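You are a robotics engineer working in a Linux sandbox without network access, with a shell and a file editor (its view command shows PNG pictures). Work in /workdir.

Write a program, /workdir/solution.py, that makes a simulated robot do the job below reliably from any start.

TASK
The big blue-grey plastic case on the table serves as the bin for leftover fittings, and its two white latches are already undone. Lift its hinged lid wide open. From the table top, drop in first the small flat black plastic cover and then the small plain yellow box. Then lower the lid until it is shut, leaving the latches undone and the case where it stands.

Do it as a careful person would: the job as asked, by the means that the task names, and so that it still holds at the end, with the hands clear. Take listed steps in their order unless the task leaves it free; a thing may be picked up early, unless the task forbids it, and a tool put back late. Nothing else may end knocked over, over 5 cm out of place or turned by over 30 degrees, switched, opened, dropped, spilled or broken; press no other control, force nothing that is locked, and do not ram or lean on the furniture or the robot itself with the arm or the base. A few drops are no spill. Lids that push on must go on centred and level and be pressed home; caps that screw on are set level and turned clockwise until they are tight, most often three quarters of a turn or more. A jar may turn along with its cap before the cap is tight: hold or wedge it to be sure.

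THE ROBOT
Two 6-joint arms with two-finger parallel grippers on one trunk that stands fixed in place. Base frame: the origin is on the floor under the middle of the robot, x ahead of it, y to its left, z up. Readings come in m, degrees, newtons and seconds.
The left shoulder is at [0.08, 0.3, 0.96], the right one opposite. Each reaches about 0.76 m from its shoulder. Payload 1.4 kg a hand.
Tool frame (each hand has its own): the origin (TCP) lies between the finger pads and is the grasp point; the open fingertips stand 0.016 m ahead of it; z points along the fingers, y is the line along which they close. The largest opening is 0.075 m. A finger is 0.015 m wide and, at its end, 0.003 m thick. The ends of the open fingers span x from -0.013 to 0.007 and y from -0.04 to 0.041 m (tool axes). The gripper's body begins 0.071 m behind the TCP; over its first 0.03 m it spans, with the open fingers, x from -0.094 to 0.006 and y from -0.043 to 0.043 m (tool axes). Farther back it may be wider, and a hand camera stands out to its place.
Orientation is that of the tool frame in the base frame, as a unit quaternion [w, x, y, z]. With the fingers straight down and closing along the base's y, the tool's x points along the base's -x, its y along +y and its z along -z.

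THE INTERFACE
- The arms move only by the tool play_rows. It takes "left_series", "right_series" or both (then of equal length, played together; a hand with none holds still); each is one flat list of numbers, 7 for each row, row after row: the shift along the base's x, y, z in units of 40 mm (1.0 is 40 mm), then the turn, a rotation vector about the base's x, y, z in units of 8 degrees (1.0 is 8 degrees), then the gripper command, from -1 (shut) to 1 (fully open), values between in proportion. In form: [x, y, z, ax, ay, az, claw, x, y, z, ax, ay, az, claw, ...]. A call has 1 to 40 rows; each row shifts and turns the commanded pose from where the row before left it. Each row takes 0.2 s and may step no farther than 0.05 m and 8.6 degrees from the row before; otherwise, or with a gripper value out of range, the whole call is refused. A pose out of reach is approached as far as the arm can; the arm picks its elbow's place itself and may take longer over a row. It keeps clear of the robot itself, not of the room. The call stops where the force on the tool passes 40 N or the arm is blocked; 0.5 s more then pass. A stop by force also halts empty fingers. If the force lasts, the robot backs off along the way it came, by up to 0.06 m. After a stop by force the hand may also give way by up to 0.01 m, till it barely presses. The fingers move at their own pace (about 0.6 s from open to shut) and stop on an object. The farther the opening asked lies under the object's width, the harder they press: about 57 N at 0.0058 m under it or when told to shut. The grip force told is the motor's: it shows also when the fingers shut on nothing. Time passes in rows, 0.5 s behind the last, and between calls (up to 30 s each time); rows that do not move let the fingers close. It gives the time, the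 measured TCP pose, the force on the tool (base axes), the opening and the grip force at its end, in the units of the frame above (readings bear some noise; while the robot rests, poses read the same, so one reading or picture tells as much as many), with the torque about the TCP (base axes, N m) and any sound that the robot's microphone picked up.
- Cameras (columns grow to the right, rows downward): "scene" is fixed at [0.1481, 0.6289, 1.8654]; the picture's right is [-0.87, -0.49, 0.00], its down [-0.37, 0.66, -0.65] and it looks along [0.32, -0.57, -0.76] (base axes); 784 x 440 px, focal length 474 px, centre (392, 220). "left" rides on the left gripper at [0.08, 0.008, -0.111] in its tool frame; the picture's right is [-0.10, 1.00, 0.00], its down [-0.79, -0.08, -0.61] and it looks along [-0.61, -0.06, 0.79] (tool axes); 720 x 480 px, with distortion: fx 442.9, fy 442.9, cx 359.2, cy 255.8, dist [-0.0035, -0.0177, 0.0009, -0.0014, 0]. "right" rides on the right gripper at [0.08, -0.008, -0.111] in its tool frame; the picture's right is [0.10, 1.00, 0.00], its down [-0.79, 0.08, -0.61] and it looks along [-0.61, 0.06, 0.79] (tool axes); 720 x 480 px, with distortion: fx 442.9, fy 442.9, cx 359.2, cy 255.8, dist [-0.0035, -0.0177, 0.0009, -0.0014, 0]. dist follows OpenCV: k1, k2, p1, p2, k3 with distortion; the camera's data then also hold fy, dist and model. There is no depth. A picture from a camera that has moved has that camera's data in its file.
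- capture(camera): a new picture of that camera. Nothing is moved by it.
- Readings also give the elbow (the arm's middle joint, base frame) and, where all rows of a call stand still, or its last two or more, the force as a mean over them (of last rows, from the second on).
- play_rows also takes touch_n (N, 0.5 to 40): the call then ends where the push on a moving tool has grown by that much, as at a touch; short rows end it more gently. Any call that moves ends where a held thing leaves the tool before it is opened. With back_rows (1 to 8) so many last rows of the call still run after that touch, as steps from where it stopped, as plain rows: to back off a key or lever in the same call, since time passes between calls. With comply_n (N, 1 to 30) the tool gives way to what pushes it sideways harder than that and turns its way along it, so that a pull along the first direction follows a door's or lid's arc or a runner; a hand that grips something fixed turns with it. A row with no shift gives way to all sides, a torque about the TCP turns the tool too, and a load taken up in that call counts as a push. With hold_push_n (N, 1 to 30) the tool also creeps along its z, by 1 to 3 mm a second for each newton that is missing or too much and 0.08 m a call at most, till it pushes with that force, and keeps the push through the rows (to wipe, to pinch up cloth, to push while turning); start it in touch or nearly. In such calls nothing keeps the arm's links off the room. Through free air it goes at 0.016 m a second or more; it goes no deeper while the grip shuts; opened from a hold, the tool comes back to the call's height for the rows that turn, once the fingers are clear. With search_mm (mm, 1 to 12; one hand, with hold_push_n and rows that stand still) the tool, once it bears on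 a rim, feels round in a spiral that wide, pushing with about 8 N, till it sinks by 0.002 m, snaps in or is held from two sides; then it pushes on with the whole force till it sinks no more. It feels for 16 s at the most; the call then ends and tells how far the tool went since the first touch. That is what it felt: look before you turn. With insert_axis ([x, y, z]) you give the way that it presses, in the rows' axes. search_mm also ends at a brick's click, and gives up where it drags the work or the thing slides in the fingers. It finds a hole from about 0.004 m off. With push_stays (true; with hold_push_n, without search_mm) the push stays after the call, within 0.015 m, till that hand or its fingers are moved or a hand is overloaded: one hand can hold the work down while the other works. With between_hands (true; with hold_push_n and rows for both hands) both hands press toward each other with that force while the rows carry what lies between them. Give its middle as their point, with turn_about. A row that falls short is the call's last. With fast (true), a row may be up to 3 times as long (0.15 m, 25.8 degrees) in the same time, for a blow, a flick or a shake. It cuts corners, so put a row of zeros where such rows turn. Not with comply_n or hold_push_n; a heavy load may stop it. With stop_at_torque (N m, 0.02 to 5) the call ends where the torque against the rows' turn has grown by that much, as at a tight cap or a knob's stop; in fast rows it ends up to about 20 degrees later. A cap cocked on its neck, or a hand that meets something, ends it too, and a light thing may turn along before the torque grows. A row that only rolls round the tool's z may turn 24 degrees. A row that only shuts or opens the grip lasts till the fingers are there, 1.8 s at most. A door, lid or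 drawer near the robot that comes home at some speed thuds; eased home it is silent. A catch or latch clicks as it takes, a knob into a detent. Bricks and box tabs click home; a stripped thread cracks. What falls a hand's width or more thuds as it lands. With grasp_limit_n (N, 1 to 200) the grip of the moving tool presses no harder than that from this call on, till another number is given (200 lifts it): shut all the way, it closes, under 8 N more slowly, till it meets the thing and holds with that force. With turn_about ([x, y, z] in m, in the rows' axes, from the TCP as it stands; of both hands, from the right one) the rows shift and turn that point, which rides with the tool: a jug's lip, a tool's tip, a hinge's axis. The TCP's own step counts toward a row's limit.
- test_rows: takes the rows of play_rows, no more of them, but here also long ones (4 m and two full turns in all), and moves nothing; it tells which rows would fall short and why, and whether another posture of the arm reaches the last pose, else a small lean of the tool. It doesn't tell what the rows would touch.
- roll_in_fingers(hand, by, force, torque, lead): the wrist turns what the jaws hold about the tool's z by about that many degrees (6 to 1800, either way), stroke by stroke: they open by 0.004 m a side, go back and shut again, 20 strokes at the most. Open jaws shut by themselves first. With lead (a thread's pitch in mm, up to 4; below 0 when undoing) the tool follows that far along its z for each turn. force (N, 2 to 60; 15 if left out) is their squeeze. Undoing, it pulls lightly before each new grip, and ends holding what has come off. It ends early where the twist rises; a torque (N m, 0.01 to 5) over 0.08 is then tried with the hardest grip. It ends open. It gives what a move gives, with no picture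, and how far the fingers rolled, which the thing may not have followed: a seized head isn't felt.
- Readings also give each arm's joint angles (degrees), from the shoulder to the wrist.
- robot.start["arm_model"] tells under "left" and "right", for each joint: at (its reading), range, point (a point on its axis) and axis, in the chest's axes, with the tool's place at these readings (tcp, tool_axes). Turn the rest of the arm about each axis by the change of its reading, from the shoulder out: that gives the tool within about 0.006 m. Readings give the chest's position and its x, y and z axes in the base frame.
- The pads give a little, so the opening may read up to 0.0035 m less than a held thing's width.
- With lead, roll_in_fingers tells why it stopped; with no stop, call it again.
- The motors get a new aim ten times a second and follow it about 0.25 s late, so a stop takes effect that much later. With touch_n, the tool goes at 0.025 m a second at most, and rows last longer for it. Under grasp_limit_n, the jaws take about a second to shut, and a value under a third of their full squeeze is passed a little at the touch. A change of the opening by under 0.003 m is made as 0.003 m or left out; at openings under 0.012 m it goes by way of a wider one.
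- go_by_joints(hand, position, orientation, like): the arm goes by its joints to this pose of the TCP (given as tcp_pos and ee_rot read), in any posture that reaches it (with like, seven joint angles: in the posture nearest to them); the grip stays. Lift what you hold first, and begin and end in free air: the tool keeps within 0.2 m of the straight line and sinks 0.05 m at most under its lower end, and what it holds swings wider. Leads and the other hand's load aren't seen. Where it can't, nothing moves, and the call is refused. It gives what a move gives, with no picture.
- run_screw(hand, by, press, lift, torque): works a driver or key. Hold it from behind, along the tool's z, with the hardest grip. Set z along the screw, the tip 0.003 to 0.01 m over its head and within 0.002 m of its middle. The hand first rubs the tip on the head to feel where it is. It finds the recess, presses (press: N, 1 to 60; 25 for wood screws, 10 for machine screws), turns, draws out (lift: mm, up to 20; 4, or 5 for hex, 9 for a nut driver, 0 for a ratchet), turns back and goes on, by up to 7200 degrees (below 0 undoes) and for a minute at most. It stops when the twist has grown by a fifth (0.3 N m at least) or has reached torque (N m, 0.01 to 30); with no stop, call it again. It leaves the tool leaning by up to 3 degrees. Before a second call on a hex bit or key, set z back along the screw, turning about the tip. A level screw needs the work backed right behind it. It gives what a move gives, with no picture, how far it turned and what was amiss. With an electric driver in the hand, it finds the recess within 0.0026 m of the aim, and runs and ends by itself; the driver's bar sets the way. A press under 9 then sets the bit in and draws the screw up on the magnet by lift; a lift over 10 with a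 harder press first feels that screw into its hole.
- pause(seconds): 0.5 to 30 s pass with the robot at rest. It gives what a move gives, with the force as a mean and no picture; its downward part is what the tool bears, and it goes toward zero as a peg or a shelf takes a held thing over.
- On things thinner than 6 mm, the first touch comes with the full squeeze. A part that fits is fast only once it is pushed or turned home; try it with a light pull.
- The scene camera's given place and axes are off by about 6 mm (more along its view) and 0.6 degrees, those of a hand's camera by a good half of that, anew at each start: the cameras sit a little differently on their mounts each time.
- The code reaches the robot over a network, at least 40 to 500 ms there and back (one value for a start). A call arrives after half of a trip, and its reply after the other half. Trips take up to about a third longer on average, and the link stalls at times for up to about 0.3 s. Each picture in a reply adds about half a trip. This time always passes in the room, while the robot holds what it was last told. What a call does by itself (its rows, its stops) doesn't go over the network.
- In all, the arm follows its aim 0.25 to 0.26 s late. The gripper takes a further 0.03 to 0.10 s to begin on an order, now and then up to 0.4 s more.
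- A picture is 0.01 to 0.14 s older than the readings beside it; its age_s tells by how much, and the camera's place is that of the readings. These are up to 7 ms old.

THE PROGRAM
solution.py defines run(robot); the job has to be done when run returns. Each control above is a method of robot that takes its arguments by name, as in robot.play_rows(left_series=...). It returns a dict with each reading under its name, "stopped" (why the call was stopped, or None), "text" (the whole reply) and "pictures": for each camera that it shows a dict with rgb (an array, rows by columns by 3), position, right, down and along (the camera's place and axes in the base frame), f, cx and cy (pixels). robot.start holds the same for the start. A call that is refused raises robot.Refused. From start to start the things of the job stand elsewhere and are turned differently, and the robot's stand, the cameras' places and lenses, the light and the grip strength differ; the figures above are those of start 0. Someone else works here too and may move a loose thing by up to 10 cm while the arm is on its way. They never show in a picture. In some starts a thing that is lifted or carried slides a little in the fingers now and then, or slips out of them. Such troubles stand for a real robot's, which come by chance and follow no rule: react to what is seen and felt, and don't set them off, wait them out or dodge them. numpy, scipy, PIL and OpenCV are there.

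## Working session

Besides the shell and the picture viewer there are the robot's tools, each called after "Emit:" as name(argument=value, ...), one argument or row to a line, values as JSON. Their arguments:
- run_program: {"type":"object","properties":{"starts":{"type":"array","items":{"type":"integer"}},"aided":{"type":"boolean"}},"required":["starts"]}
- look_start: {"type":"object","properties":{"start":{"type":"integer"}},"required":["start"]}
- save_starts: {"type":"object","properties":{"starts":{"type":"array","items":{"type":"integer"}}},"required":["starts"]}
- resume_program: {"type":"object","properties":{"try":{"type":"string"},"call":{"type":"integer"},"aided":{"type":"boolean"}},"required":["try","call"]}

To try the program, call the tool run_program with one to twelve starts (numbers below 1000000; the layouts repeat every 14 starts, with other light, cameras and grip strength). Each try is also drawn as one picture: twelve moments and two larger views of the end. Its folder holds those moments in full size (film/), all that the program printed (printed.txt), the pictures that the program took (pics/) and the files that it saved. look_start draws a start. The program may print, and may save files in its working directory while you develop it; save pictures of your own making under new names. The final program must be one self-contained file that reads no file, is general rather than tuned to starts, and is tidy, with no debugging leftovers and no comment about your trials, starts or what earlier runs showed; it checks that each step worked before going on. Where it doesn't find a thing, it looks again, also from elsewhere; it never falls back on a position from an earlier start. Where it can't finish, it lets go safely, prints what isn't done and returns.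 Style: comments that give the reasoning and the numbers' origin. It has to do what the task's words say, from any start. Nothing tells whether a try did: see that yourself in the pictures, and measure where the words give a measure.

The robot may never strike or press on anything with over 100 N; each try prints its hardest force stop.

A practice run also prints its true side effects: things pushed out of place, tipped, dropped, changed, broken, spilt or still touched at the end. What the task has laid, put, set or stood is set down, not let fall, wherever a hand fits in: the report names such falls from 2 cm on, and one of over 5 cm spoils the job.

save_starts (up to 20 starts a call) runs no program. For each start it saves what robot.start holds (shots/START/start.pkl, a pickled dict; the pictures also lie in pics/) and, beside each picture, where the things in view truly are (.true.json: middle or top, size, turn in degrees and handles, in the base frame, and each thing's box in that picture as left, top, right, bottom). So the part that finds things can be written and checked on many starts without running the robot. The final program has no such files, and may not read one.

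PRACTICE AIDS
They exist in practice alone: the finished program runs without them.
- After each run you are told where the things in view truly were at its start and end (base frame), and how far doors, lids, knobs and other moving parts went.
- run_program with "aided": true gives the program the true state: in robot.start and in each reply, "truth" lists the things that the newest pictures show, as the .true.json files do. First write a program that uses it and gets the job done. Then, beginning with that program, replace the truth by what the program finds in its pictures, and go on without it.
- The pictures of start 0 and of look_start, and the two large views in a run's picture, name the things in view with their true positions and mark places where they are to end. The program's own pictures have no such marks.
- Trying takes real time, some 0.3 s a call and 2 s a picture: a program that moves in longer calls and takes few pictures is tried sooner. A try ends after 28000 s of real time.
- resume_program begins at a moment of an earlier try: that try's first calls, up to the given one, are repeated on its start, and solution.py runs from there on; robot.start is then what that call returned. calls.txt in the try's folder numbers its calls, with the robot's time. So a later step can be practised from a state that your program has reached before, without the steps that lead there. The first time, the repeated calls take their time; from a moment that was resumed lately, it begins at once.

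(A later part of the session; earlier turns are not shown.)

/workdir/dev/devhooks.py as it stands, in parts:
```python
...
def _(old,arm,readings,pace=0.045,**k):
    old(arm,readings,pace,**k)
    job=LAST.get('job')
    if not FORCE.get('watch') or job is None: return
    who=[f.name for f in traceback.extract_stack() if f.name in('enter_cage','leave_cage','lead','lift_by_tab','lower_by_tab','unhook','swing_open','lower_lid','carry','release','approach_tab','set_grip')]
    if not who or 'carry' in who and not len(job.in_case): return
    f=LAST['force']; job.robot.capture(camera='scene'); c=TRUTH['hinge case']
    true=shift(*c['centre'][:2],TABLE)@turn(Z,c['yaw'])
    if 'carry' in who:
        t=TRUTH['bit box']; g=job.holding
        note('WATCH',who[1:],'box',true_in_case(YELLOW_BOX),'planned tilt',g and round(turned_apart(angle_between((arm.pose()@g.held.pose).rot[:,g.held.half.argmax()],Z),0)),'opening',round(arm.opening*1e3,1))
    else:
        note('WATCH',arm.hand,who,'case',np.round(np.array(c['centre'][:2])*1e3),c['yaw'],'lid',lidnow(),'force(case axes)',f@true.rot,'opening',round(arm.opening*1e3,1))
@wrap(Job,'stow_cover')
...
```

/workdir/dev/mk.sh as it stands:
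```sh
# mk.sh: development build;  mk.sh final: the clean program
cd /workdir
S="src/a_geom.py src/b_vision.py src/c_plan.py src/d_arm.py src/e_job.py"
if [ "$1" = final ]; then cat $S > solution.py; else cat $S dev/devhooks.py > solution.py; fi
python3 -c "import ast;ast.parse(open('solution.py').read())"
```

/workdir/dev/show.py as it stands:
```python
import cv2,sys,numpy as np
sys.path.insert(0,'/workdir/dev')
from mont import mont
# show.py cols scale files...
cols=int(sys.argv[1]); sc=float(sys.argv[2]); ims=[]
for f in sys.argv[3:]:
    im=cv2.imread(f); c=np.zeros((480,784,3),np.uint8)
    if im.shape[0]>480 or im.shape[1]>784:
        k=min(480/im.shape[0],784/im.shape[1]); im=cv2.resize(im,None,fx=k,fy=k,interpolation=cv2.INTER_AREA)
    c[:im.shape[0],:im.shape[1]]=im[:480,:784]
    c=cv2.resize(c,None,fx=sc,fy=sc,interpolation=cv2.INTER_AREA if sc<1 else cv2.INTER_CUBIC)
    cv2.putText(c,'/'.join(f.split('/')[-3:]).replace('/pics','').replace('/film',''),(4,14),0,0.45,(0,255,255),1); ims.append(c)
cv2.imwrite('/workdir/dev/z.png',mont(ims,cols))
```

Emit:
run_program(
  starts=[4048,4038,4041,4035,4042,4045],
  aided=true,
)

```text
start 4048: the program ran to its end; ended at 197 s after 98 calls; force stops 0; side effects: none; picture: runs/052_start4048/film.png
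truly, at the start (base frame, m): hinge case lid middle [0.57, 0.159, 0.994], turned to -0.0 degrees (shut 0.0, open 100.0); stay cover middle [0.396, -0.116, 0.888], turned 12.0 degrees; hinge case middle [0.57, 0.16, 0.93], turned -30.0 degrees; bit box middle [0.41, -0.01, 0.919], turned -180.0 degrees; hinge case right latch middle [0.574, -0.053, 0.952], turned to 80.0 degrees (shut 0.0, open 80.0); pipe bender lever middle [0.532, 0.592, 0.945], turned to 0.0 degrees (shut 0.0, open 100.0); hinge case left latch middle [0.384, 0.057, 0.952], turned to 80.0 degrees (shut 0.0, open 80.0); socket parts drawer middle [0.524, 0.157, 0.749], slid to 0.0 (shut 0.0, open 0.372); last length of the pipe in the bender middle [0.58, 0.574, 0.92], turned to 0.0 degrees (shut 0.0, open 30.0); breakers drawer middle [0.524, 0.612, 0.749], slid to 0.0 (shut 0.0, open 0.372); fourth length of the pipe in the bender middle [0.58, 0.658, 0.92], turned to 0.0 degrees (shut 0.0, open 23.0); small wall unit middle [0.41, -0.68, 0.725], turned -90.0 degrees; third length of the pipe in the bender middle [0.58, 0.681, 0.92], turned to 0.0 degrees (shut 0.0, open 23.0); pipe bender roller middle [0.556, 0.71, 0.92], turned to 0.0 degrees (shut 0.0, open 360.0); second length of the pipe in the bender middle [0.58, 0.705, 0.92], turned to 0.0 degrees (shut 0.0, open 23.0)
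truly, at the end (base frame, m): hinge case lid middle [0.57, 0.159, 0.994], turned to -0.0 degrees (shut 0.0, open 100.0); stay cover middle [0.396, -0.116, 0.888], turned 12.0 degrees; hinge case middle [0.571, 0.16, 0.93], turned -30.0 degrees; bit box middle [0.41, -0.01, 0.919], turned -180.0 degrees; pipe bender lever middle [0.532, 0.592, 0.945], turned to 0.0 degrees (shut 0.0, open 100.0); last length of the pipe in the bender middle [0.58, 0.574, 0.92], turned to 0.0 degrees (shut 0.0, open 30.0); fourth length of the pipe in the bender middle [0.58, 0.658, 0.92], turned to 0.0 degrees (shut 0.0, open 23.0); third length of the pipe in the bender middle [0.58, 0.681, 0.92], turned to 0.0 degrees (shut 0.0, open 23.0); pipe bender roller middle [0.556, 0.71, 0.92], turned to 0.0 degrees (shut 0.0, open 360.0); second length of the pipe in the bender middle [0.58, 0.705, 0.92], turned to 0.0 degrees (shut 0.0, open 23.0); hinge case left latch middle [0.384, 0.057, 0.952], turned to 80.0 degrees (shut 0.0, open 80.0); first length of the pipe in the bender middle [0.58, 0.728, 0.92], turned to 0.0 degrees (shut 0.0, open 12.0); small wall unit middle [0.41, -0.68, 0.725], turned -90.0 degrees
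truly, parts that move: hinge case lid turns from 0 (shut) to 100 (open) degrees: -0 at the start, -0 to 97.2 on the way, -0 at the end; hinge case right latch turns from 0 (shut) to 80 (open) degrees: 80 at the start, 80 to 80 on the way, 80 at the end; pipe bender lever turns from 0 (shut) to 100 (open) degrees: 0 at the start, 0 to 0 on the way, 0 at the end; hinge case left latch turns from 0 (shut) to 80 (open) degrees: 80 at the start, 80 to 80 on the way, 80 at the end; socket parts drawer slides from 0 (shut) to 372 (open) mm: 0 at the start, 0 to 0 on the way, 0 at the end; last length of the pipe in the bender turns from 0 (shut) to 30 (open) degrees: 0 at the start, 0 to 0 on the way, 0 at the end; breakers drawer slides from 0 (shut) to 372 (open) mm: 0 at the start, 0 to 0 on the way, 0 at the end; fourth length of the pipe in the bender turns from 0 (shut) to 23 (open) degrees: 0 at the start, 0 to 0 on the way, 0 at the end
Done: the cover and the box are in the case, and its lid is shut.

start 4038: the program ran to its end; ended at 201 s after 100 calls; force stops 0; side effects: none; picture: runs/052_start4038/film.png
truly, at the start (base frame, m): hinge case lid middle [0.57, 0.159, 0.994], turned to -0.0 degrees (shut 0.0, open 100.0); stay cover middle [0.488, -0.119, 0.888], turned -14.0 degrees; hinge case middle [0.57, 0.16, 0.93], turned -30.0 degrees; bit box middle [0.41, -0.01, 0.919], turned -180.0 degrees; hinge case right latch middle [0.574, -0.053, 0.952], turned to 80.0 degrees (shut 0.0, open 80.0); pipe bender lever middle [0.532, 0.592, 0.945], turned to 0.0 degrees (shut 0.0, open 100.0); hinge case left latch middle [0.384, 0.057, 0.952], turned to 80.0 degrees (shut 0.0, open 80.0); socket parts drawer middle [0.524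, 0.157, 0.749], slid to 0.0 (shut 0.0, open 0.372); last length of the pipe in the bender middle [0.58, 0.574, 0.92], turned to 0.0 degrees (shut 0.0, open 30.0); breakers drawer middle [0.524, 0.612, 0.749], slid to 0.0 (shut 0.0, open 0.372); fourth length of the pipe in the bender middle [0.58, 0.658, 0.92], turned to 0.0 degrees (shut 0.0, open 23.0); small wall unit middle [0.41, -0.68, 0.725], turned -90.0 degrees; third length of the pipe in the bender middle [0.58, 0.681, 0.92], turned to 0.0 degrees (shut 0.0, open 23.0); pipe bender roller middle [0.556, 0.71, 0.92], turned to 0.0 degrees (shut 0.0, open 360.0)
truly, at the end (base frame, m): hinge case lid middle [0.573, 0.158, 0.994], turned to -0.0 degrees (shut 0.0, open 100.0); stay cover middle [0.488, -0.119, 0.888], turned -14.0 degrees; hinge case middle [0.574, 0.159, 0.93], turned -30.0 degrees; bit box middle [0.41, -0.01, 0.919], turned -180.0 degrees; pipe bender lever middle [0.532, 0.592, 0.945], turned to 0.0 degrees (shut 0.0, open 100.0); last length of the pipe in the bender middle [0.58, 0.574, 0.92], turned to 0.0 degrees (shut 0.0, open 30.0); fourth length of the pipe in the bender middle [0.58, 0.658, 0.92], turned to 0.0 degrees (shut 0.0, open 23.0); pipe bender roller middle [0.556, 0.71, 0.92], turned to 0.0 degrees (shut 0.0, open 360.0); third length of the pipe in the bender middle [0.58, 0.681, 0.92], turned to 0.0 degrees (shut 0.0, open 23.0); breakers drawer middle [0.524, 0.612, 0.749], slid to 0.0 (shut 0.0, open 0.372); hinge case left latch middle [0.387, 0.057, 0.952], turned to 80.0 degrees (shut 0.0, open 80.0); small wall unit middle [0.41, -0.68, 0.725], turned -90.0 degrees
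truly, parts that move: hinge case lid turns from 0 (shut) to 100 (open) degrees: -0 at the start, -0 to 97.2 on the way, -0 at the end; hinge case right latch turns from 0 (shut) to 80 (open) degrees: 80 at the start, 80 to 80 on the way, 80 at the end; pipe bender lever turns from 0 (shut) to 100 (open) degrees: 0 at the start, 0 to 0 on the way, 0 at the end; hinge case left latch turns from 0 (shut) to 80 (open) degrees: 80 at the start, 80 to 80 on the way, 80 at the end; socket parts drawer slides from 0 (shut) to 372 (open) mm: 0 at the start, 0 to 0 on the way, 0 at the end; last length of the pipe in the bender turns from 0 (shut) to 30 (open) degrees: 0 at the start, 0 to 0 on the way, 0 at the end; breakers drawer slides from 0 (shut) to 372 (open) mm: 0 at the start, 0 to 0 on the way, 0 at the end; fourth length of the pipe in the bender turns from 0 (shut) to 23 (open) degrees: 0 at the start, 0 to 0 on the way, 0 at the end
Done: the cover and the box are in the case, and its lid is shut.

start 4041: the program ran to its end; ended at 199 s after 97 calls; force stops 0; side effects: none; picture: runs/052_start4041/film.png
truly, at the start (base frame, m): hinge case lid middle [0.57, 0.159, 0.994], turned to -0.0 degrees (shut 0.0, open 100.0); stay cover middle [0.496, -0.117, 0.888], turned -162.0 degrees; hinge case middle [0.57, 0.16, 0.93], turned -30.0 degrees; bit box middle [0.41, -0.01, 0.919], turned -180.0 degrees; hinge case right latch middle [0.574, -0.053, 0.952], turned to 80.0 degrees (shut 0.0, open 80.0); pipe bender lever middle [0.532, 0.592, 0.945], turned to 0.0 degrees (shut 0.0, open 100.0); hinge case left latch middle [0.384, 0.057, 0.952], turned to 80.0 degrees (shut 0.0, open 80.0); socket parts drawer middle [0.524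, 0.157, 0.749], slid to 0.0 (shut 0.0, open 0.372); last length of the pipe in the bender middle [0.58, 0.574, 0.92], turned to 0.0 degrees (shut 0.0, open 30.0); breakers drawer middle [0.524, 0.612, 0.749], slid to 0.0 (shut 0.0, open 0.372); small wall unit middle [0.41, -0.68, 0.725], turned -90.0 degrees; pipe bender roller middle [0.556, 0.71, 0.92], turned to 0.0 degrees (shut 0.0, open 360.0)
truly, at the end (base frame, m): hinge case lid middle [0.573, 0.159, 0.994], turned to -0.0 degrees (shut 0.0, open 100.0); stay cover middle [0.496, -0.117, 0.888], turned -162.0 degrees; hinge case middle [0.574, 0.159, 0.93], turned -30.0 degrees; bit box middle [0.41, -0.01, 0.919], turned -180.0 degrees; pipe bender lever middle [0.532, 0.592, 0.945], turned to 0.0 degrees (shut 0.0, open 100.0); last length of the pipe in the bender middle [0.58, 0.574, 0.92], turned to 0.0 degrees (shut 0.0, open 30.0); pipe bender roller middle [0.556, 0.71, 0.92], turned to 0.0 degrees (shut 0.0, open 360.0); breakers drawer middle [0.524, 0.612, 0.749], slid to 0.0 (shut 0.0, open 0.372); hinge case left latch middle [0.387, 0.057, 0.952], turned to 80.0 degrees (shut 0.0, open 80.0); small wall unit middle [0.41, -0.68, 0.725], turned -90.0 degrees
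truly, parts that move: hinge case lid turns from 0 (shut) to 100 (open) degrees: -0 at the start, -0 to 98.2 on the way, -0 at the end; hinge case right latch turns from 0 (shut) to 80 (open) degrees: 80 at the start, 80 to 80 on the way, 80 at the end; pipe bender lever turns from 0 (shut) to 100 (open) degrees: 0 at the start, 0 to 0 on the way, 0 at the end; hinge case left latch turns from 0 (shut) to 80 (open) degrees: 80 at the start, 80 to 80 on the way, 80 at the end; socket parts drawer slides from 0 (shut) to 372 (open) mm: 0 at the start, 0 to 0 on the way, 0 at the end; last length of the pipe in the bender turns from 0 (shut) to 30 (open) degrees: 0 at the start, 0 to 0 on the way, 0 at the end; breakers drawer slides from 0 (shut) to 372 (open) mm: 0 at the start, 0 to 0 on the way, 0 at the end; pipe bender roller turns from 0 (shut) to 360 (open) degrees: 0 at the start, 0 to 0 on the way, 0 at the end
Done: the cover and the box are in the case, and its lid is shut.

start 4035: the program ran to its end; ended at 194 s after 99 calls; force stops 0; side effects: none; picture: runs/052_start4035/film.png
truly, at the start (base frame, m): hinge case lid middle [0.62, 0.159, 0.994], turned to -0.0 degrees (shut 0.0, open 100.0); stay cover middle [0.471, -0.137, 0.888], turned 161.0 degrees; hinge case middle [0.62, 0.16, 0.93], turned -30.0 degrees; bit box middle [0.46, -0.01, 0.919], turned -180.0 degrees; hinge case left latch middle [0.434, 0.057, 0.952], turned to 80.0 degrees (shut 0.0, open 80.0); socket parts drawer middle [0.574, 0.157, 0.749], slid to 0.0 (shut 0.0, open 0.372); hinge case right latch middle [0.624, -0.053, 0.952], turned to 80.0 degrees (shut 0.0, open 80.0); pipe bender lever middle [0.582, 0.592, 0.945], turned to 0.0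 degrees (shut 0.0, open 100.0); small wall unit middle [0.46, -0.68, 0.725], turned -90.0 degrees; last length of the pipe in the bender middle [0.63, 0.574, 0.92], turned to 0.0 degrees (shut 0.0, open 30.0); breakers drawer middle [0.574, 0.612, 0.749], slid to 0.0 (shut 0.0, open 0.372)
truly, at the end (base frame, m): hinge case lid middle [0.62, 0.159, 0.994], turned to -0.0 degrees (shut 0.0, open 100.0); stay cover middle [0.471, -0.137, 0.888], turned 161.0 degrees; hinge case middle [0.62, 0.16, 0.93], turned -30.0 degrees; bit box middle [0.46, -0.01, 0.919], turned -180.0 degrees; pipe bender lever middle [0.582, 0.592, 0.945], turned to 0.0 degrees (shut 0.0, open 100.0); last length of the pipe in the bender middle [0.63, 0.574, 0.92], turned to 0.0 degrees (shut 0.0, open 30.0); fourth length of the pipe in the bender middle [0.63, 0.658, 0.92], turned to 0.0 degrees (shut 0.0, open 23.0); hinge case left latch middle [0.434, 0.058, 0.952], turned to 80.0 degrees (shut 0.0, open 80.0)
truly, parts that move: hinge case lid turns from 0 (shut) to 100 (open) degrees: -0 at the start, -0 to 95 on the way, -0 at the end; hinge case left latch turns from 0 (shut) to 80 (open) degrees: 80 at the start, 80 to 80 on the way, 80 at the end; socket parts drawer slides from 0 (shut) to 372 (open) mm: 0 at the start, 0 to 0 on the way, 0 at the end; hinge case right latch turns from 0 (shut) to 80 (open) degrees: 80 at the start, 80 to 80 on the way, 80 at the end; pipe bender lever turns from 0 (shut) to 100 (open) degrees: 0 at the start, 0 to 0 on the way, 0 at the end; last length of the pipe in the bender turns from 0 (shut) to 30 (open) degrees: 0 at the start, 0 to 0 on the way, 0 at the end; breakers drawer slides from 0 (shut) to 372 (open) mm: 0 at the start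, 0 to 0 on the way, 0 at the end; fourth length of the pipe in the bender turns from 0 (shut) to 23 (open) degrees: 0 at the start, 0 to 0 on the way, 0 at the end
Done: the cover and the box are in the case, and its lid is shut.

start 4042: the program ran to its end; ended at 220 s after 98 calls; force stops 0; side effects: none; picture: runs/052_start4042/film.png
truly, at the start (base frame, m): hinge case lid middle [0.57, 0.209, 0.994], turned to -0.0 degrees (shut 0.0, open 100.0); stay cover middle [0.481, -0.072, 0.888], turned 144.0 degrees; hinge case middle [0.57, 0.21, 0.93], turned -30.0 degrees; bit box middle [0.41, 0.04, 0.919], turned -180.0 degrees; hinge case left latch middle [0.384, 0.107, 0.952], turned to 80.0 degrees (shut 0.0, open 80.0); socket parts drawer middle [0.524, 0.207, 0.749], slid to 0.0 (shut 0.0, open 0.372); hinge case right latch middle [0.574, -0.003, 0.952], turned to 80.0 degrees (shut 0.0, open 80.0); pipe bender lever middle [0.532, 0.642, 0.945], turned to 0.0 degrees (shut 0.0, open 100.0); small wall unit middle [0.41, -0.63, 0.725], turned -90.0 degrees; last length of the pipe in the bender middle [0.58, 0.624, 0.92], turned to 0.0 degrees (shut 0.0, open 30.0); breakers drawer middle [0.524, 0.662, 0.749], slid to 0.0 (shut 0.0, open 0.372); fourth length of the pipe in the bender middle [0.58, 0.708, 0.92], turned to 0.0 degrees (shut 0.0, open 23.0)
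truly, at the end (base frame, m): hinge case lid middle [0.572, 0.209, 0.994], turned to -0.0 degrees (shut 0.0, open 100.0); stay cover middle [0.481, -0.072, 0.888], turned 144.0 degrees; hinge case middle [0.572, 0.21, 0.93], turned -30.0 degrees; bit box middle [0.41, 0.04, 0.919], turned -180.0 degrees; pipe bender lever middle [0.532, 0.642, 0.945], turned to 0.0 degrees (shut 0.0, open 100.0); last length of the pipe in the bender middle [0.58, 0.624, 0.92], turned to 0.0 degrees (shut 0.0, open 30.0); hinge case left latch middle [0.386, 0.107, 0.952], turned to 80.0 degrees (shut 0.0, open 80.0); small wall unit middle [0.41, -0.63, 0.725], turned -90.0 degrees; fourth length of the pipe in the bender middle [0.58, 0.708, 0.92], turned to 0.0 degrees (shut 0.0, open 23.0)
truly, parts that move: hinge case lid turns from 0 (shut) to 100 (open) degrees: -0 at the start, -0 to 96.9 on the way, -0 at the end; hinge case left latch turns from 0 (shut) to 80 (open) degrees: 80 at the start, 80 to 80 on the way, 80 at the end; socket parts drawer slides from 0 (shut) to 372 (open) mm: 0 at the start, 0 to 0 on the way, 0 at the end; hinge case right latch turns from 0 (shut) to 80 (open) degrees: 80 at the start, 80 to 80 on the way, 80 at the end; pipe bender lever turns from 0 (shut) to 100 (open) degrees: 0 at the start, 0 to 0 on the way, 0 at the end; last length of the pipe in the bender turns from 0 (shut) to 30 (open) degrees: 0 at the start, 0 to 0 on the way, 0 at the end; breakers drawer slides from 0 (shut) to 372 (open) mm: 0 at the start, 0 to 0 on the way, 0 at the end; fourth length of the pipe in the bender turns from 0 (shut) to 23 (open) degrees: 0 at the start, 0 to 0 on the way, 0 at the end
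Done: the cover and the box are in the case, and its lid is shut.

start 4045: the program ran to its end; ended at 214 s after 93 calls; force stops 0; side effects: none; picture: runs/052_start4045/film.png
truly, at the start (base frame, m): hinge case lid middle [0.57, 0.109, 0.994], turned to -0.0 degrees (shut 0.0, open 100.0); stay cover middle [0.407, -0.181, 0.888], turned -144.0 degrees; hinge case middle [0.57, 0.11, 0.93], turned -30.0 degrees; bit box middle [0.41, -0.06, 0.919], turned -180.0 degrees; hinge case right latch middle [0.574, -0.103, 0.952], turned to 80.0 degrees (shut 0.0, open 80.0); hinge case left latch middle [0.384, 0.007, 0.952], turned to 80.0 degrees (shut 0.0, open 80.0); socket parts drawer middle [0.524, 0.107, 0.749], slid to 0.0 (shut 0.0, open 0.372); breakers drawer middle [0.524, 0.562, 0.749], slid to 0.0 (shut 0.0, open 0.372); insulating tape middle [0.79, -0.11, 0.889], turned -90.0 degrees
truly, at the end (base frame, m): hinge case lid middle [0.574, 0.108, 0.994], turned to -0.0 degrees (shut 0.0, open 100.0); stay cover middle [0.407, -0.181, 0.888], turned -144.0 degrees; hinge case middle [0.574, 0.109, 0.93], turned -30.0 degrees; bit box middle [0.41, -0.06, 0.919], turned -180.0 degrees
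truly, parts that move: hinge case lid turns from 0 (shut) to 100 (open) degrees: -0 at the start, -0 to 96.6 on the way, -0 at the end; hinge case right latch turns from 0 (shut) to 80 (open) degrees: 80 at the start, 80 to 80 on the way, 80 at the end; hinge case left latch turns from 0 (shut) to 80 (open) degrees: 80 at the start, 80 to 80 on the way, 80 at the end; socket parts drawer slides from 0 (shut) to 372 (open) mm: 0 at the start, 0 to 0 on the way, 0 at the end; breakers drawer slides from 0 (shut) to 372 (open) mm: 0 at the start, 0 to 0 on the way, 0 at the end
Done: the cover and the box are in the case, and its lid is shut.
```

```bash
cd /workdir && bash dev/mk.sh final; for d in runs/052_*; do echo $d; grep -E "ENTRY|LOOK (8|9|10|11|12|13) |STOP|LET" $d/log.txt; done
```

```text
runs/052_start4035
ENTRY est 24.2 true 23.9 pinched 24.0 hand vs aim [-1.2 -0.7  0.3] off centre mm 4.2 hand gave 4.6 case [0.62, 0.16] -30.0
LOOK 8 scene seen 94.0 true 94.8 0.97 blue 108
LOOK 9 right seen 94.0 true 94.8 0.9 blue 167
LOOK 10 left seen 94.0 true 94.8 0.94 blue 152
LOOK 11 left seen 96.0 true 94.8 0.77 blue 55
ENTRY est 96.0 true 94.8 pinched 95.0 hand vs aim [ 3.3 -0.4 -0.4] off centre mm 1.6 hand gave 2.4 case [0.62, 0.16] -30.0
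LOOK 12 right seen 17.0 true 17.0 0.79 blue 110
LOOK 13 right seen 17.0 true 16.9 0.91 blue 107
runs/052_start4038
ENTRY est 24.3 true 24.1 pinched 24.2 hand vs aim [-0.2  1.3 -0.5] off centre mm 0.4 hand gave 0.7 case [0.57, 0.16] -30.0
LOOK 8 scene seen 96.0 true 96.2 0.9 blue 107
LOOK 9 right seen 96.0 true 96.2 0.89 blue 170
LOOK 10 left seen 96.0 true 96.2 0.93 blue 157
LOOK 11 left seen 96.0 true 96.2 0.92 blue 66
ENTRY est 96.0 true 96.2 pinched 97.2 hand vs aim [-1.   0.4  0. ] off centre mm -3.2 hand gave 0.6 case [0.57, 0.16] -30.0
LOOK 12 right seen 17.0 true 16.7 0.81 blue 116
LOOK 13 right seen 17.0 true 16.6 0.84 blue 105
runs/052_start4041
ENTRY est 22.5 true 24.0 pinched 23.9 hand vs aim [ 0.9 -0.  -0.6] off centre mm 5.3 hand gave 4.9 case [0.57, 0.16] -30.0
LOOK 8 scene seen 96.0 true 97.6 0.98 blue 127
LOOK 9 right seen 96.0 true 97.6 0.92 blue 168
LOOK 10 left seen 96.0 true 97.6 0.95 blue 167
LOOK 11 left seen 96.0 true 97.6 0.62 blue 46
ENTRY est 96.0 true 97.6 pinched 98.2 hand vs aim [-1.9  0.1  0.6] off centre mm -1.9 hand gave 0.4 case [0.57, 0.16] -30.0
LOOK 12 right seen 18.0 true 17.6 0.82 blue 120
LOOK 13 right seen 18.0 true 17.5 0.82 blue 97
runs/052_start4042
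ENTRY est 25.0 true 24.9 pinched 24.7 hand vs aim [ 4.5 -8.4 -1. ] off centre mm 9.3 hand gave 8.5 case [0.57, 0.21] -30.0
LOOK 8 scene seen 96.0 true 96.4 0.77 blue 111
LOOK 9 right seen 96.0 true 96.4 0.82 blue 152
LOOK 10 left seen 96.0 true 96.4 0.89 blue 151
LOOK 11 left seen 96.0 true 96.4 0.84 blue 62
ENTRY est 96.0 true 96.4 pinched 96.8 hand vs aim [-1.8 -0.9 -0.1] off centre mm 0.3 hand gave 1.9 case [0.57, 0.21] -30.0
LOOK 12 right seen 18.0 true 18.1 0.81 blue 118
LOOK 13 right seen 18.0 true 18.0 0.82 blue 95
runs/052_start4045
ENTRY est 24.6 true 24.0 pinched 24.4 hand vs aim [ 0.8  1.2 -0. ] off centre mm -1.5 hand gave 0.0 case [0.57, 0.11] -30.0
LOOK 8 scene seen 96.0 true 96.5 0.95 blue 139
LOOK 9 right seen 96.0 true 96.5 0.96 blue 163
LOOK 10 left seen 96.0 true 96.5 0.9 blue 165
LOOK 11 left seen 94.0 true 96.5 0.92 blue 67
ENTRY est 94.0 true 96.5 pinched 96.5 hand vs aim [ 3.  -0.7 -0.3] off centre mm -1.2 hand gave -1.2 case [0.57, 0.11] -30.0
LOOK 12 right seen 17.0 true 16.8 0.72 blue 98
LOOK 13 right seen 17.0 true 16.6 0.77 blue 111
runs/052_start4048
ENTRY est 24.7 true 24.5 pinched 24.6 hand vs aim [ 1.3 -1.9 -0.8] off centre mm 2.4 hand gave 2.8 case [0.57, 0.16] -30.0
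LOOK 8 scene seen 96.0 true 96.3 0.83 blue 103
LOOK 9 right seen 96.0 true 96.3 0.9 blue 170
LOOK 10 left seen 96.0 true 96.3 0.97 blue 163
LOOK 11 left seen 96.0 true 96.3 0.66 blue 48
ENTRY est 96.0 true 96.3 pinched 97.2 hand vs aim [-0.3  0.4 -0.8] off centre mm -3.0 hand gave 0.5 case [0.57, 0.16] -30.0
LOOK 12 right seen 17.0 true 17.1 0.73 blue 104
LOOK 13 right seen 17.0 true 17.0 0.86 blue 128
```

```bash
cd /workdir && python3 dev/show.py 3 0.72 runs/052_*/v11.jpg; grep -E "lead" runs/052_start4038/log.txt runs/052_start4045/log.txt runs/052_start4035/log.txt | cut -c10-; echo '{"lid_only":1,"watch":1}' > dev/force.json; bash dev/mk.sh
```

```text
start4038/log.txt:lead 1 right hook -2.1 5.9 [ -0.7  -2.7 -30.1  -2.    4.   -0.4] [ 0.5 -1.  -4.3]
start4038/log.txt:lead 2 right hook 5.9 13.9 [ -1.5  -5.8 -38.   -3.    5.8  -0.4] [-0.6 -2.  -4.9]
start4038/log.txt:lead 3 right hook 13.9 21.9 [ -1.1  -5.1 -22.4  -2.2   3.3  -0.2] [-4.1 -3.6 -4.9]
start4038/log.txt:lead 4 right hook 21.9 28.5 [ -2.2  -6.3 -20.3  -2.3   2.8  -0.2] [-7.9 -6.9 -6.7]
start4038/log.txt:lead 5 left cage 24.3 34.3 [ -4.7  -5.7 -22.5   1.2   3.4  -1.4] [-6.5  0.4 -6.9]
start4038/log.txt:lead 6 right hook 28.5 20.3 [ 2.1  1.9 -7.6 -0.7  0.6 -0.1] [4.8 2.8 1.4]
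start4038/log.txt:lead 7 left cage 34.3 99 [-2.8 -5.3  1.1  0.1 -0.2 -0.5] [-1.4 -2.2 -1.2]
start4038/log.txt:lead 8 left cage 96 24 [-2.4  1.   1.  -0.3  0.3  0.1] [-4.5  2.   2.7]
start4038/log.txt:lead 9 right hook 14.9 22.9 [ -1.3  -6.  -19.5  -1.9   3.5  -0.5] [-6.1 -4.6 -6.1]
start4038/log.txt:lead 10 right hook 22.9 28.1 [ -1.3  -6.  -17.9  -2.    3.1  -0.2] [-5.7 -4.6 -5.4]
start4038/log.txt:lead 11 right hook 28.1 6 [-0.4  1.1 -2.9 -0.6  1.1 -0.5] [0.2 0.8 1.3]
start4038/log.txt:lead 12 right hook 6 -2.1 [ 0.3  1.5  4.4  0.1 -0.2 -0.3] [-1.8 -0.4  1.7]
start4045/log.txt:lead 1 right hook -2.1 5.9 [ -1.5  -3.5 -27.8  -1.9   4.2  -0.5] [ 0.6 -0.6 -5.3]
start4045/log.txt:lead 2 right hook 5.9 13.9 [ -1.6  -6.1 -31.4  -2.4   5.3  -0.4] [-4.  -4.8 -5.4]
start4045/log.txt:lead 3 right hook 13.9 21.9 [ -1.5  -5.2 -20.3  -2.1   3.   -0.2] [-5.6 -3.8 -4.9]
start4045/log.txt:lead 4 right hook 21.9 28.2 [ -2.1  -5.7 -16.7  -2.    2.8  -0.3] [-4.7 -3.9 -4. ]
start4045/log.txt:lead 5 left cage 24.6 34.6 [ -4.   -7.6 -23.3   2.    3.3  -1.7] [-2.  -1.8 -6.1]
start4045/log.txt:lead 6 right hook 28.2 20.6 [ 1.6  2.6 -5.4 -0.5  0.7 -0.1] [5.  2.7 0.8]
start4045/log.txt:lead 7 left cage 34.6 99 [-2.3 -2.7 -0.9  0.5 -0.  -0.4] [-3.1 -1.7 -1.6]
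start4045/log.txt:lead 8 left cage 94 24 [-0.5  1.1 -1.5  0.2  0.8 -0.1] [-4.9  1.7  1.7]
start4045/log.txt:lead 9 right hook 14.9 22.9 [ -1.3  -7.1 -17.5  -1.4   3.3  -0.4] [-5.4 -3.8 -4.2]
start4045/log.txt:lead 10 right hook 22.9 27.7 [ -1.7  -7.2 -15.3  -1.4   2.8  -0.3] [-8.4 -5.7 -6.7]
start4045/log.txt:lead 11 right hook 27.7 6 [-0.4 -0.6 -1.3 -0.4  1.  -0.6] [ 0.4 -0.1  0.4]
start4045/log.txt:lead 12 right hook 6 -2.1 [ 0.3 -0.   7.2  0.2 -0.4 -0.3] [-1.8 -0.1  2.6]
start4035/log.txt:lead 1 right hook -2.1 5.9 [ -1.5  -1.8 -29.8  -1.9   3.7  -0.3] [-0.4 -0.5 -3.9]
start4035/log.txt:lead 2 right hook 5.9 13.9 [ -1.6  -5.1 -39.6  -2.8   6.   -0.2] [-1.9 -2.  -5.6]
start4035/log.txt:lead 3 right hook 13.9 21.9 [ -1.9  -4.7 -21.   -2.1   3.1  -0.4] [-8.9 -4.5 -5.9]
start4035/log.txt:lead 4 right hook 21.9 28.3 [ -2.5  -5.8 -19.3  -2.4   3.   -0.1] [-10.4  -5.5  -5.8]
start4035/log.txt:lead 5 left cage 24.2 34.2 [ -3.5  -7.7 -22.1   1.2   3.3  -2.1] [-1.5 -2.3 -5.3]
start4035/log.txt:lead 6 right hook 28.3 20.2 [ 1.7  2.1 -6.5 -0.8  0.5 -0.3] [9.1 4.1 2.9]
start4035/log.txt:lead 7 left cage 34.2 99 [-1.4 -3.1  3.9  0.4 -0.9 -0.6] [-7.6 -5.5 -5.9]
start4035/log.txt:lead 8 left cage 96 24 [ 0.  -0.5 -4.7 -0.   1.8 -0.1] [2.9 0.7 0. ]
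start4035/log.txt:lead 9 right hook 14.9 22.9 [ -0.9  -4.8 -21.   -1.7   3.4  -0.2] [-3.3 -2.6 -4.3]
start4035/log.txt:lead 10 right hook 22.9 28.2 [ -0.5  -4.  -17.8  -1.8   2.8  -0.2] [-7.4 -6.  -6.9]
start4035/log.txt:lead 11 right hook 28.2 6 [  1.9  -0.6 -10.1  -0.7   1.6  -0.6] [7.5 2.6 0.4]
start4035/log.txt:lead 12 right hook 6 -2.1 [ 1.6  0.6  7.6  0.1 -0.7 -0.3] [-0.5  1.2  3. ]
```

View /workdir/dev/z.png

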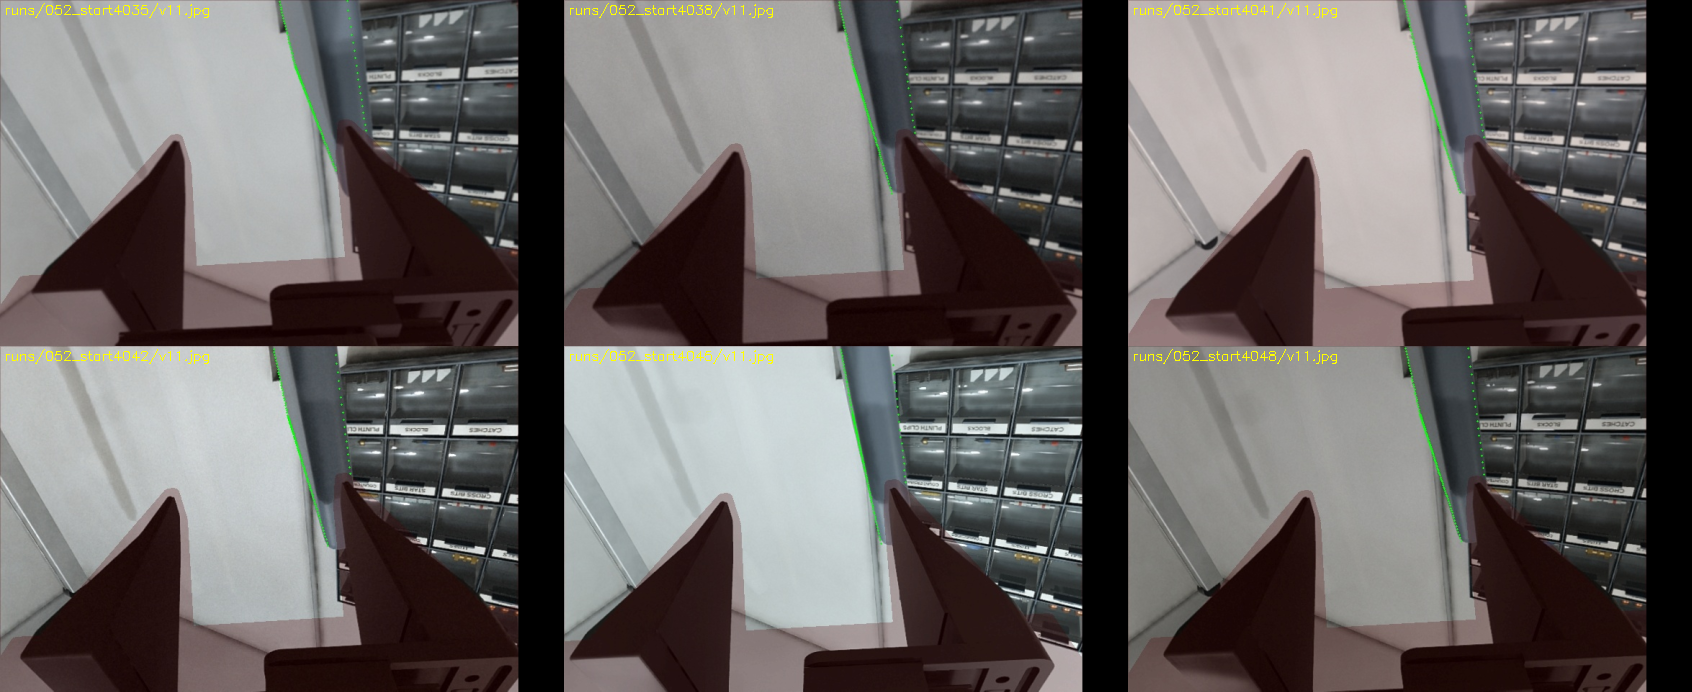

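Emit:
run_program(
  starts=[4038,4045],
  aided=true,
)

```text
start 4038: the program ran to its end; ended at 204 s after 141 calls; force stops 0; side effects: none; picture: runs/053_start4038/film.png
truly, at the start (base frame, m): hinge case lid middle [0.57, 0.159, 0.994], turned to -0.0 degrees (shut 0.0, open 100.0); stay cover middle [0.488, -0.119, 0.888], turned -14.0 degrees; hinge case middle [0.57, 0.16, 0.93], turned -30.0 degrees; bit box middle [0.41, -0.01, 0.919], turned -180.0 degrees; hinge case right latch middle [0.574, -0.053, 0.952], turned to 80.0 degrees (shut 0.0, open 80.0); pipe bender lever middle [0.532, 0.592, 0.945], turned to 0.0 degrees (shut 0.0, open 100.0); hinge case left latch middle [0.384, 0.057, 0.952], turned to 80.0 degrees (shut 0.0, open 80.0); socket parts drawer middle [0.524, 0.157, 0.749], slid to 0.0 (shut 0.0, open 0.372); last length of the pipe in the bender middle [0.58, 0.574, 0.92], turned to 0.0 degrees (shut 0.0, open 30.0); breakers drawer middle [0.524, 0.612, 0.749], slid to 0.0 (shut 0.0, open 0.372); fourth length of the pipe in the bender middle [0.58, 0.658, 0.92], turned to 0.0 degrees (shut 0.0, open 23.0); small wall unit middle [0.41, -0.68, 0.725], turned -90.0 degrees; third length of the pipe in the bender middle [0.58, 0.681, 0.92], turned to 0.0 degrees (shut 0.0, open 23.0); pipe bender roller middle [0.556, 0.71, 0.92], turned to 0.0 degrees (shut 0.0, open 360.0)
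truly, at the end (base frame, m): hinge case lid middle [0.573, 0.159, 0.994], turned to -0.0 degrees (shut 0.0, open 100.0); stay cover middle [0.488, -0.119, 0.888], turned -14.0 degrees; hinge case middle [0.573, 0.159, 0.93], turned -30.0 degrees; bit box middle [0.41, -0.01, 0.919], turned -180.0 degrees; pipe bender lever middle [0.532, 0.592, 0.945], turned to 0.0 degrees (shut 0.0, open 100.0); last length of the pipe in the bender middle [0.58, 0.574, 0.92], turned to 0.0 degrees (shut 0.0, open 30.0); fourth length of the pipe in the bender middle [0.58, 0.658, 0.92], turned to 0.0 degrees (shut 0.0, open 23.0); pipe bender roller middle [0.556, 0.71, 0.92], turned to 0.0 degrees (shut 0.0, open 360.0); third length of the pipe in the bender middle [0.58, 0.681, 0.92], turned to 0.0 degrees (shut 0.0, open 23.0); breakers drawer middle [0.524, 0.612, 0.749], slid to 0.0 (shut 0.0, open 0.372); hinge case left latch middle [0.387, 0.057, 0.952], turned to 80.0 degrees (shut 0.0, open 80.0); small wall unit middle [0.41, -0.68, 0.725], turned -90.0 degrees
truly, parts that move: hinge case lid turns from 0 (shut) to 100 (open) degrees: -0 at the start, -0 to 97.6 on the way, -0 at the end; hinge case right latch turns from 0 (shut) to 80 (open) degrees: 80 at the start, 80 to 80 on the way, 80 at the end; pipe bender lever turns from 0 (shut) to 100 (open) degrees: 0 at the start, 0 to 0 on the way, 0 at the end; hinge case left latch turns from 0 (shut) to 80 (open) degrees: 80 at the start, 80 to 80 on the way, 80 at the end; socket parts drawer slides from 0 (shut) to 372 (open) mm: 0 at the start, 0 to 0 on the way, 0 at the end; last length of the pipe in the bender turns from 0 (shut) to 30 (open) degrees: 0 at the start, 0 to 0 on the way, 0 at the end;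 breakers drawer slides from 0 (shut) to 372 (open) mm: 0 at the start, 0 to 0 on the way, 0 at the end; fourth length of the pipe in the bender turns from 0 (shut) to 23 (open) degrees: 0 at the start, 0 to 0 on the way, 0 at the end
Done: the cover and the box are in the case, and its lid is shut.

start 4045: the program ran to its end; ended at 231 s after 137 calls; force stops 0; side effects: none; picture: runs/053_start4045/film.png
truly, at the start (base frame, m): hinge case lid middle [0.57, 0.109, 0.994], turned to -0.0 degrees (shut 0.0, open 100.0); stay cover middle [0.407, -0.181, 0.888], turned -144.0 degrees; hinge case middle [0.57, 0.11, 0.93], turned -30.0 degrees; bit box middle [0.41, -0.06, 0.919], turned -180.0 degrees; hinge case right latch middle [0.574, -0.103, 0.952], turned to 80.0 degrees (shut 0.0, open 80.0); hinge case left latch middle [0.384, 0.007, 0.952], turned to 80.0 degrees (shut 0.0, open 80.0); socket parts drawer middle [0.524, 0.107, 0.749], slid to 0.0 (shut 0.0, open 0.372); breakers drawer middle [0.524, 0.562, 0.749], slid to 0.0 (shut 0.0, open 0.372); insulating tape middle [0.79, -0.11, 0.889], turned -90.0 degrees
truly, at the end (base frame, m): hinge case lid middle [0.57, 0.11, 0.994], turned to -0.0 degrees (shut 0.0, open 100.0); stay cover middle [0.407, -0.181, 0.888], turned -144.0 degrees; hinge case middle [0.57, 0.11, 0.93], turned -30.0 degrees; bit box middle [0.41, -0.06, 0.919], turned -180.0 degrees
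truly, parts that move: hinge case lid turns from 0 (shut) to 100 (open) degrees: -0 at the start, -0 to 96.4 on the way, -0 at the end; hinge case right latch turns from 0 (shut) to 80 (open) degrees: 80 at the start, 80 to 80 on the way, 80 at the end; hinge case left latch turns from 0 (shut) to 80 (open) degrees: 80 at the start, 80 to 80 on the way, 80 at the end; socket parts drawer slides from 0 (shut) to 372 (open) mm: 0 at the start, 0 to 0 on the way, 0 at the end; breakers drawer slides from 0 (shut) to 372 (open) mm: 0 at the start, 0 to 0 on the way, 0 at the end
Done: the cover and the box are in the case, and its lid is shut.
```

```bash
cd /workdir && bash dev/mk.sh final; for d in runs/053_*; do echo $d; sed -n '/LOOK 11 /,$p' $d/log.txt | grep -E "WATCH|lead" | sed 's/force(case axes)//; s/WATCH //; s/lower_lid//' | cut -c1-150 | head -24; done
```

```text
runs/053_start4038
left ['', 'enter_cage'] case [570. 160.] -30.0 lid 96.8  [-1.4 -6.6 -5.5] opening 74.8
left ['', 'enter_cage'] case [570. 160.] -30.0 lid 96.8  [-3.4 -6.  -4.9] opening 74.8
left ['', 'enter_cage'] case [570. 160.] -30.0 lid 96.8  [-1.2  0.1  0.4] opening 74.8
left ['', 'enter_cage', 'set_grip'] case [570. 160.] -30.0 lid 97.6  [-1.5 -2.2 -0.1] opening 23.5
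left ['', 'enter_cage', 'set_grip'] case [570. 160.] -30.0 lid 97.6  [-1.1 -0.9  0. ] opening 41.7
left ['', 'lead'] case [573. 159.] -30.0 lid 25.9  [-3.7  0.3  4.1] opening 41.4
lead 8 left cage 96 24 [-2.7  1.   0.2 -0.4  0.4 -0.5] [-3.1  2.1  4.1]
left ['', 'set_grip'] case [573. 159.] -30.0 lid 17.2  [-0.9  0.5  0.3] opening 74.8
right ['', 'approach_tab'] case [573. 159.] -30.0 lid 17.0  [-0.6 -1.9 -0.3] opening 75.0
right ['', 'approach_tab'] case [573. 159.] -30.0 lid 17.0  [-2.6 -3.3 -2.5] opening 75.0
right ['', 'approach_tab'] case [573. 159.] -30.0 lid 16.9  [ 0.5 -1.   1.7] opening 75.0
right ['', 'lift_by_tab'] case [573. 159.] -30.0 lid 16.7  [-1.3 -4.8 -1.3] opening 75.0
right ['', 'lift_by_tab'] case [573. 159.] -30.0 lid 16.7  [ 0.4 -1.6 -0.2] opening 75.0
right ['', 'lift_by_tab', 'lead'] case [573. 159.] -30.0 lid 18.3  [-1.3 -6.9 -4.4] opening 75.0
lead 9 right hook 14.9 22.9 [ -2.6  -6.5 -21.4  -2.    3.4  -0.4] [-4.6 -5.3 -4.4]
right ['', 'lift_by_tab', 'lead'] case [573. 159.] -30.0 lid 24.6  [-3.  -7.8 -4.4] opening 75.0
lead 10 right hook 22.9 28.5 [ -1.8  -5.2 -18.   -2.    2.8  -0. ] [-6.5 -5.3 -4.4]
left ['', 'leave_cage', 'set_grip'] case [573. 159.] -30.0 lid 24.7  [-0.3  0.6  0.2] opening 74.5
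left ['', 'leave_cage'] case [573. 159.] -30.0 lid 24.7  [ 2.3 -0.6  1.1] opening 74.5
right ['', 'lower_by_tab', 'lead'] case [573. 159.] -30.0 lid 5.3  [1.7 2.3 0.8] opening 75.0
lead 11 right hook 28.5 6 [-0.  -0.2 -6.1 -0.7  1.6 -0.4] [2.6 1.1 0.8]
right ['', 'lower_by_tab', 'lead'] case [573. 159.] -30.0 lid -0.0  [0.3 0.7 1.8] opening 75.0
lead 12 right hook 6 -2.1 [ 0.3  0.5  4.9  0.3 -0.2 -0.2] [0.6 0.5 1.8]
right ['', 'lower_by_tab'] case [573. 159.] -30.0 lid -0.0  [-0.7 -0.3  2.2] opening 75.0
runs/053_start4045
left ['', 'enter_cage'] case [570. 110.] -30.0 lid 96.4  [-2.5 -5.8 -4.6] opening 74.5
left ['', 'enter_cage'] case [570. 110.] -30.0 lid 96.4  [-1.7 -3.1 -2.3] opening 74.5
left ['', 'enter_cage', 'set_grip'] case [570. 110.] -30.0 lid 96.4  [-2.5 -1.1  0. ] opening 24.6
left ['', 'enter_cage', 'set_grip'] case [570. 110.] -30.0 lid 96.4  [-1.  -0.9 -0.4] opening 41.5
left ['', 'lead'] case [570. 110.] -30.0 lid 20.8  [ 2.8 -0.5 -0.4] opening 41.8
lead 8 left cage 92 24 [ 0.2  0.2 -6.   0.6  1.8 -0.2] [ 2.2 -1.8 -0.4]
left ['', 'set_grip'] case [570. 110.] -30.0 lid 17.4  [1.4 0.9 0.1] opening 74.8
right ['', 'approach_tab'] case [570. 110.] -30.0 lid 17.2  [ 0.3 -0.7  2.3] opening 75.1
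right ['', 'approach_tab'] case [570. 110.] -30.0 lid 17.2  [-6.1 -5.2 -2.9] opening 75.1
right ['', 'approach_tab'] case [570. 110.] -30.0 lid 17.0  [-5.  -4.8 -0.8] opening 75.1
right ['', 'lift_by_tab'] case [570. 110.] -30.0 lid 16.9  [-0.4 -1.5  0.2] opening 75.1
right ['', 'lift_by_tab'] case [570. 110.] -30.0 lid 16.9  [-3.5 -4.5 -1.3] opening 75.1
right ['', 'lift_by_tab', 'lead'] case [570. 110.] -30.0 lid 18.4  [-4.5 -8.6 -4.5] opening 75.1
lead 9 right hook 15.9 23.9 [ -0.9  -8.  -18.4  -1.7   3.2  -0.5] [-8.2 -5.2 -4.5]
right ['', 'lift_by_tab', 'lead'] case [570. 110.] -30.0 lid 23.2  [-3.3 -9.4 -4.3] opening 75.1
lead 10 right hook 23.9 27.9 [ -1.4  -9.  -14.   -1.7   2.5  -0.4] [-7.6 -6.5 -4.3]
left ['', 'leave_cage', 'set_grip'] case [570. 110.] -30.0 lid 23.3  [1.1 0.1 0. ] opening 74.8
left ['', 'leave_cage'] case [570. 110.] -30.0 lid 23.4  [ 1.8  0.  -0.5] opening 74.8
right ['', 'lower_by_tab', 'lead'] case [570. 110.] -30.0 lid 4.4  [-0.1  0.6  0.6] opening 75.1
lead 11 right hook 27.9 6 [ 0.9 -1.8 -2.5 -0.8  0.9 -0.9] [0.2 0.6 0.6]
right ['', 'lower_by_tab', 'lead'] case [570. 110.] -30.0 lid -0.0  [0.  0.9 2.3] opening 75.1
lead 12 right hook 6 -2.1 [ 0.9 -0.3  5.4 -0.2 -0.5 -0.4] [0.5 0.8 2.3]
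right ['', 'lower_by_tab'] case [570. 110.] -30.0 lid -0.0  [-1.2 -0.8  3. ] opening 75.1
right ['', 'lower_by_tab'] case [570. 110.] -30.0 lid -0.0  [ 2.6  3.5 -0.3] opening 75.1
```

```bash
cd /workdir && cat dev/force.json && cat dev/mk.sh && wc -l src/*.py solution.py && diff old/final_9665907c.py solution.py; awk 'length>112' solution.py | head
```

```text
{"lid_only":1,"watch":1}
# mk.sh: development build;  mk.sh final: the clean program
cd /workdir
S="src/a_geom.py src/b_vision.py src/c_plan.py src/d_arm.py src/e_job.py"
if [ "$1" = final ]; then cat $S > solution.py; else cat $S dev/devhooks.py > solution.py; fi
python3 -c "import ast;ast.parse(open('solution.py').read())"
   262 src/a_geom.py
   400 src/b_vision.py
   242 src/c_plan.py
    72 src/d_arm.py
   527 src/e_job.py
  1503 solution.py
  3006 total
1198c1198,1201
<         self.left.slide(self.case() @ cage(self.lid), pace=0.015)
---
>         before = self.case() @ cage(self.lid, 0.06)  # the lag is mended with the fingertips 13 mm short of it
>         self.left.slide(before, pace=0.015)
>         self.left.settle(before, 0.003)
>         self.left.settle(self.case() @ cage(self.lid), rounds=1)
1238a1242,1243
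>         self.go_by_case(self.left, cage(self.lid - 10, 0.09))  # seen edge-on it has too little outline
>         self.sees_case(self.picture("left"), self.lid + np.arange(-6, 7, 2))
1240d1244
<         self.go_by_case(self.left, cage(self.lid, 0.08))
```

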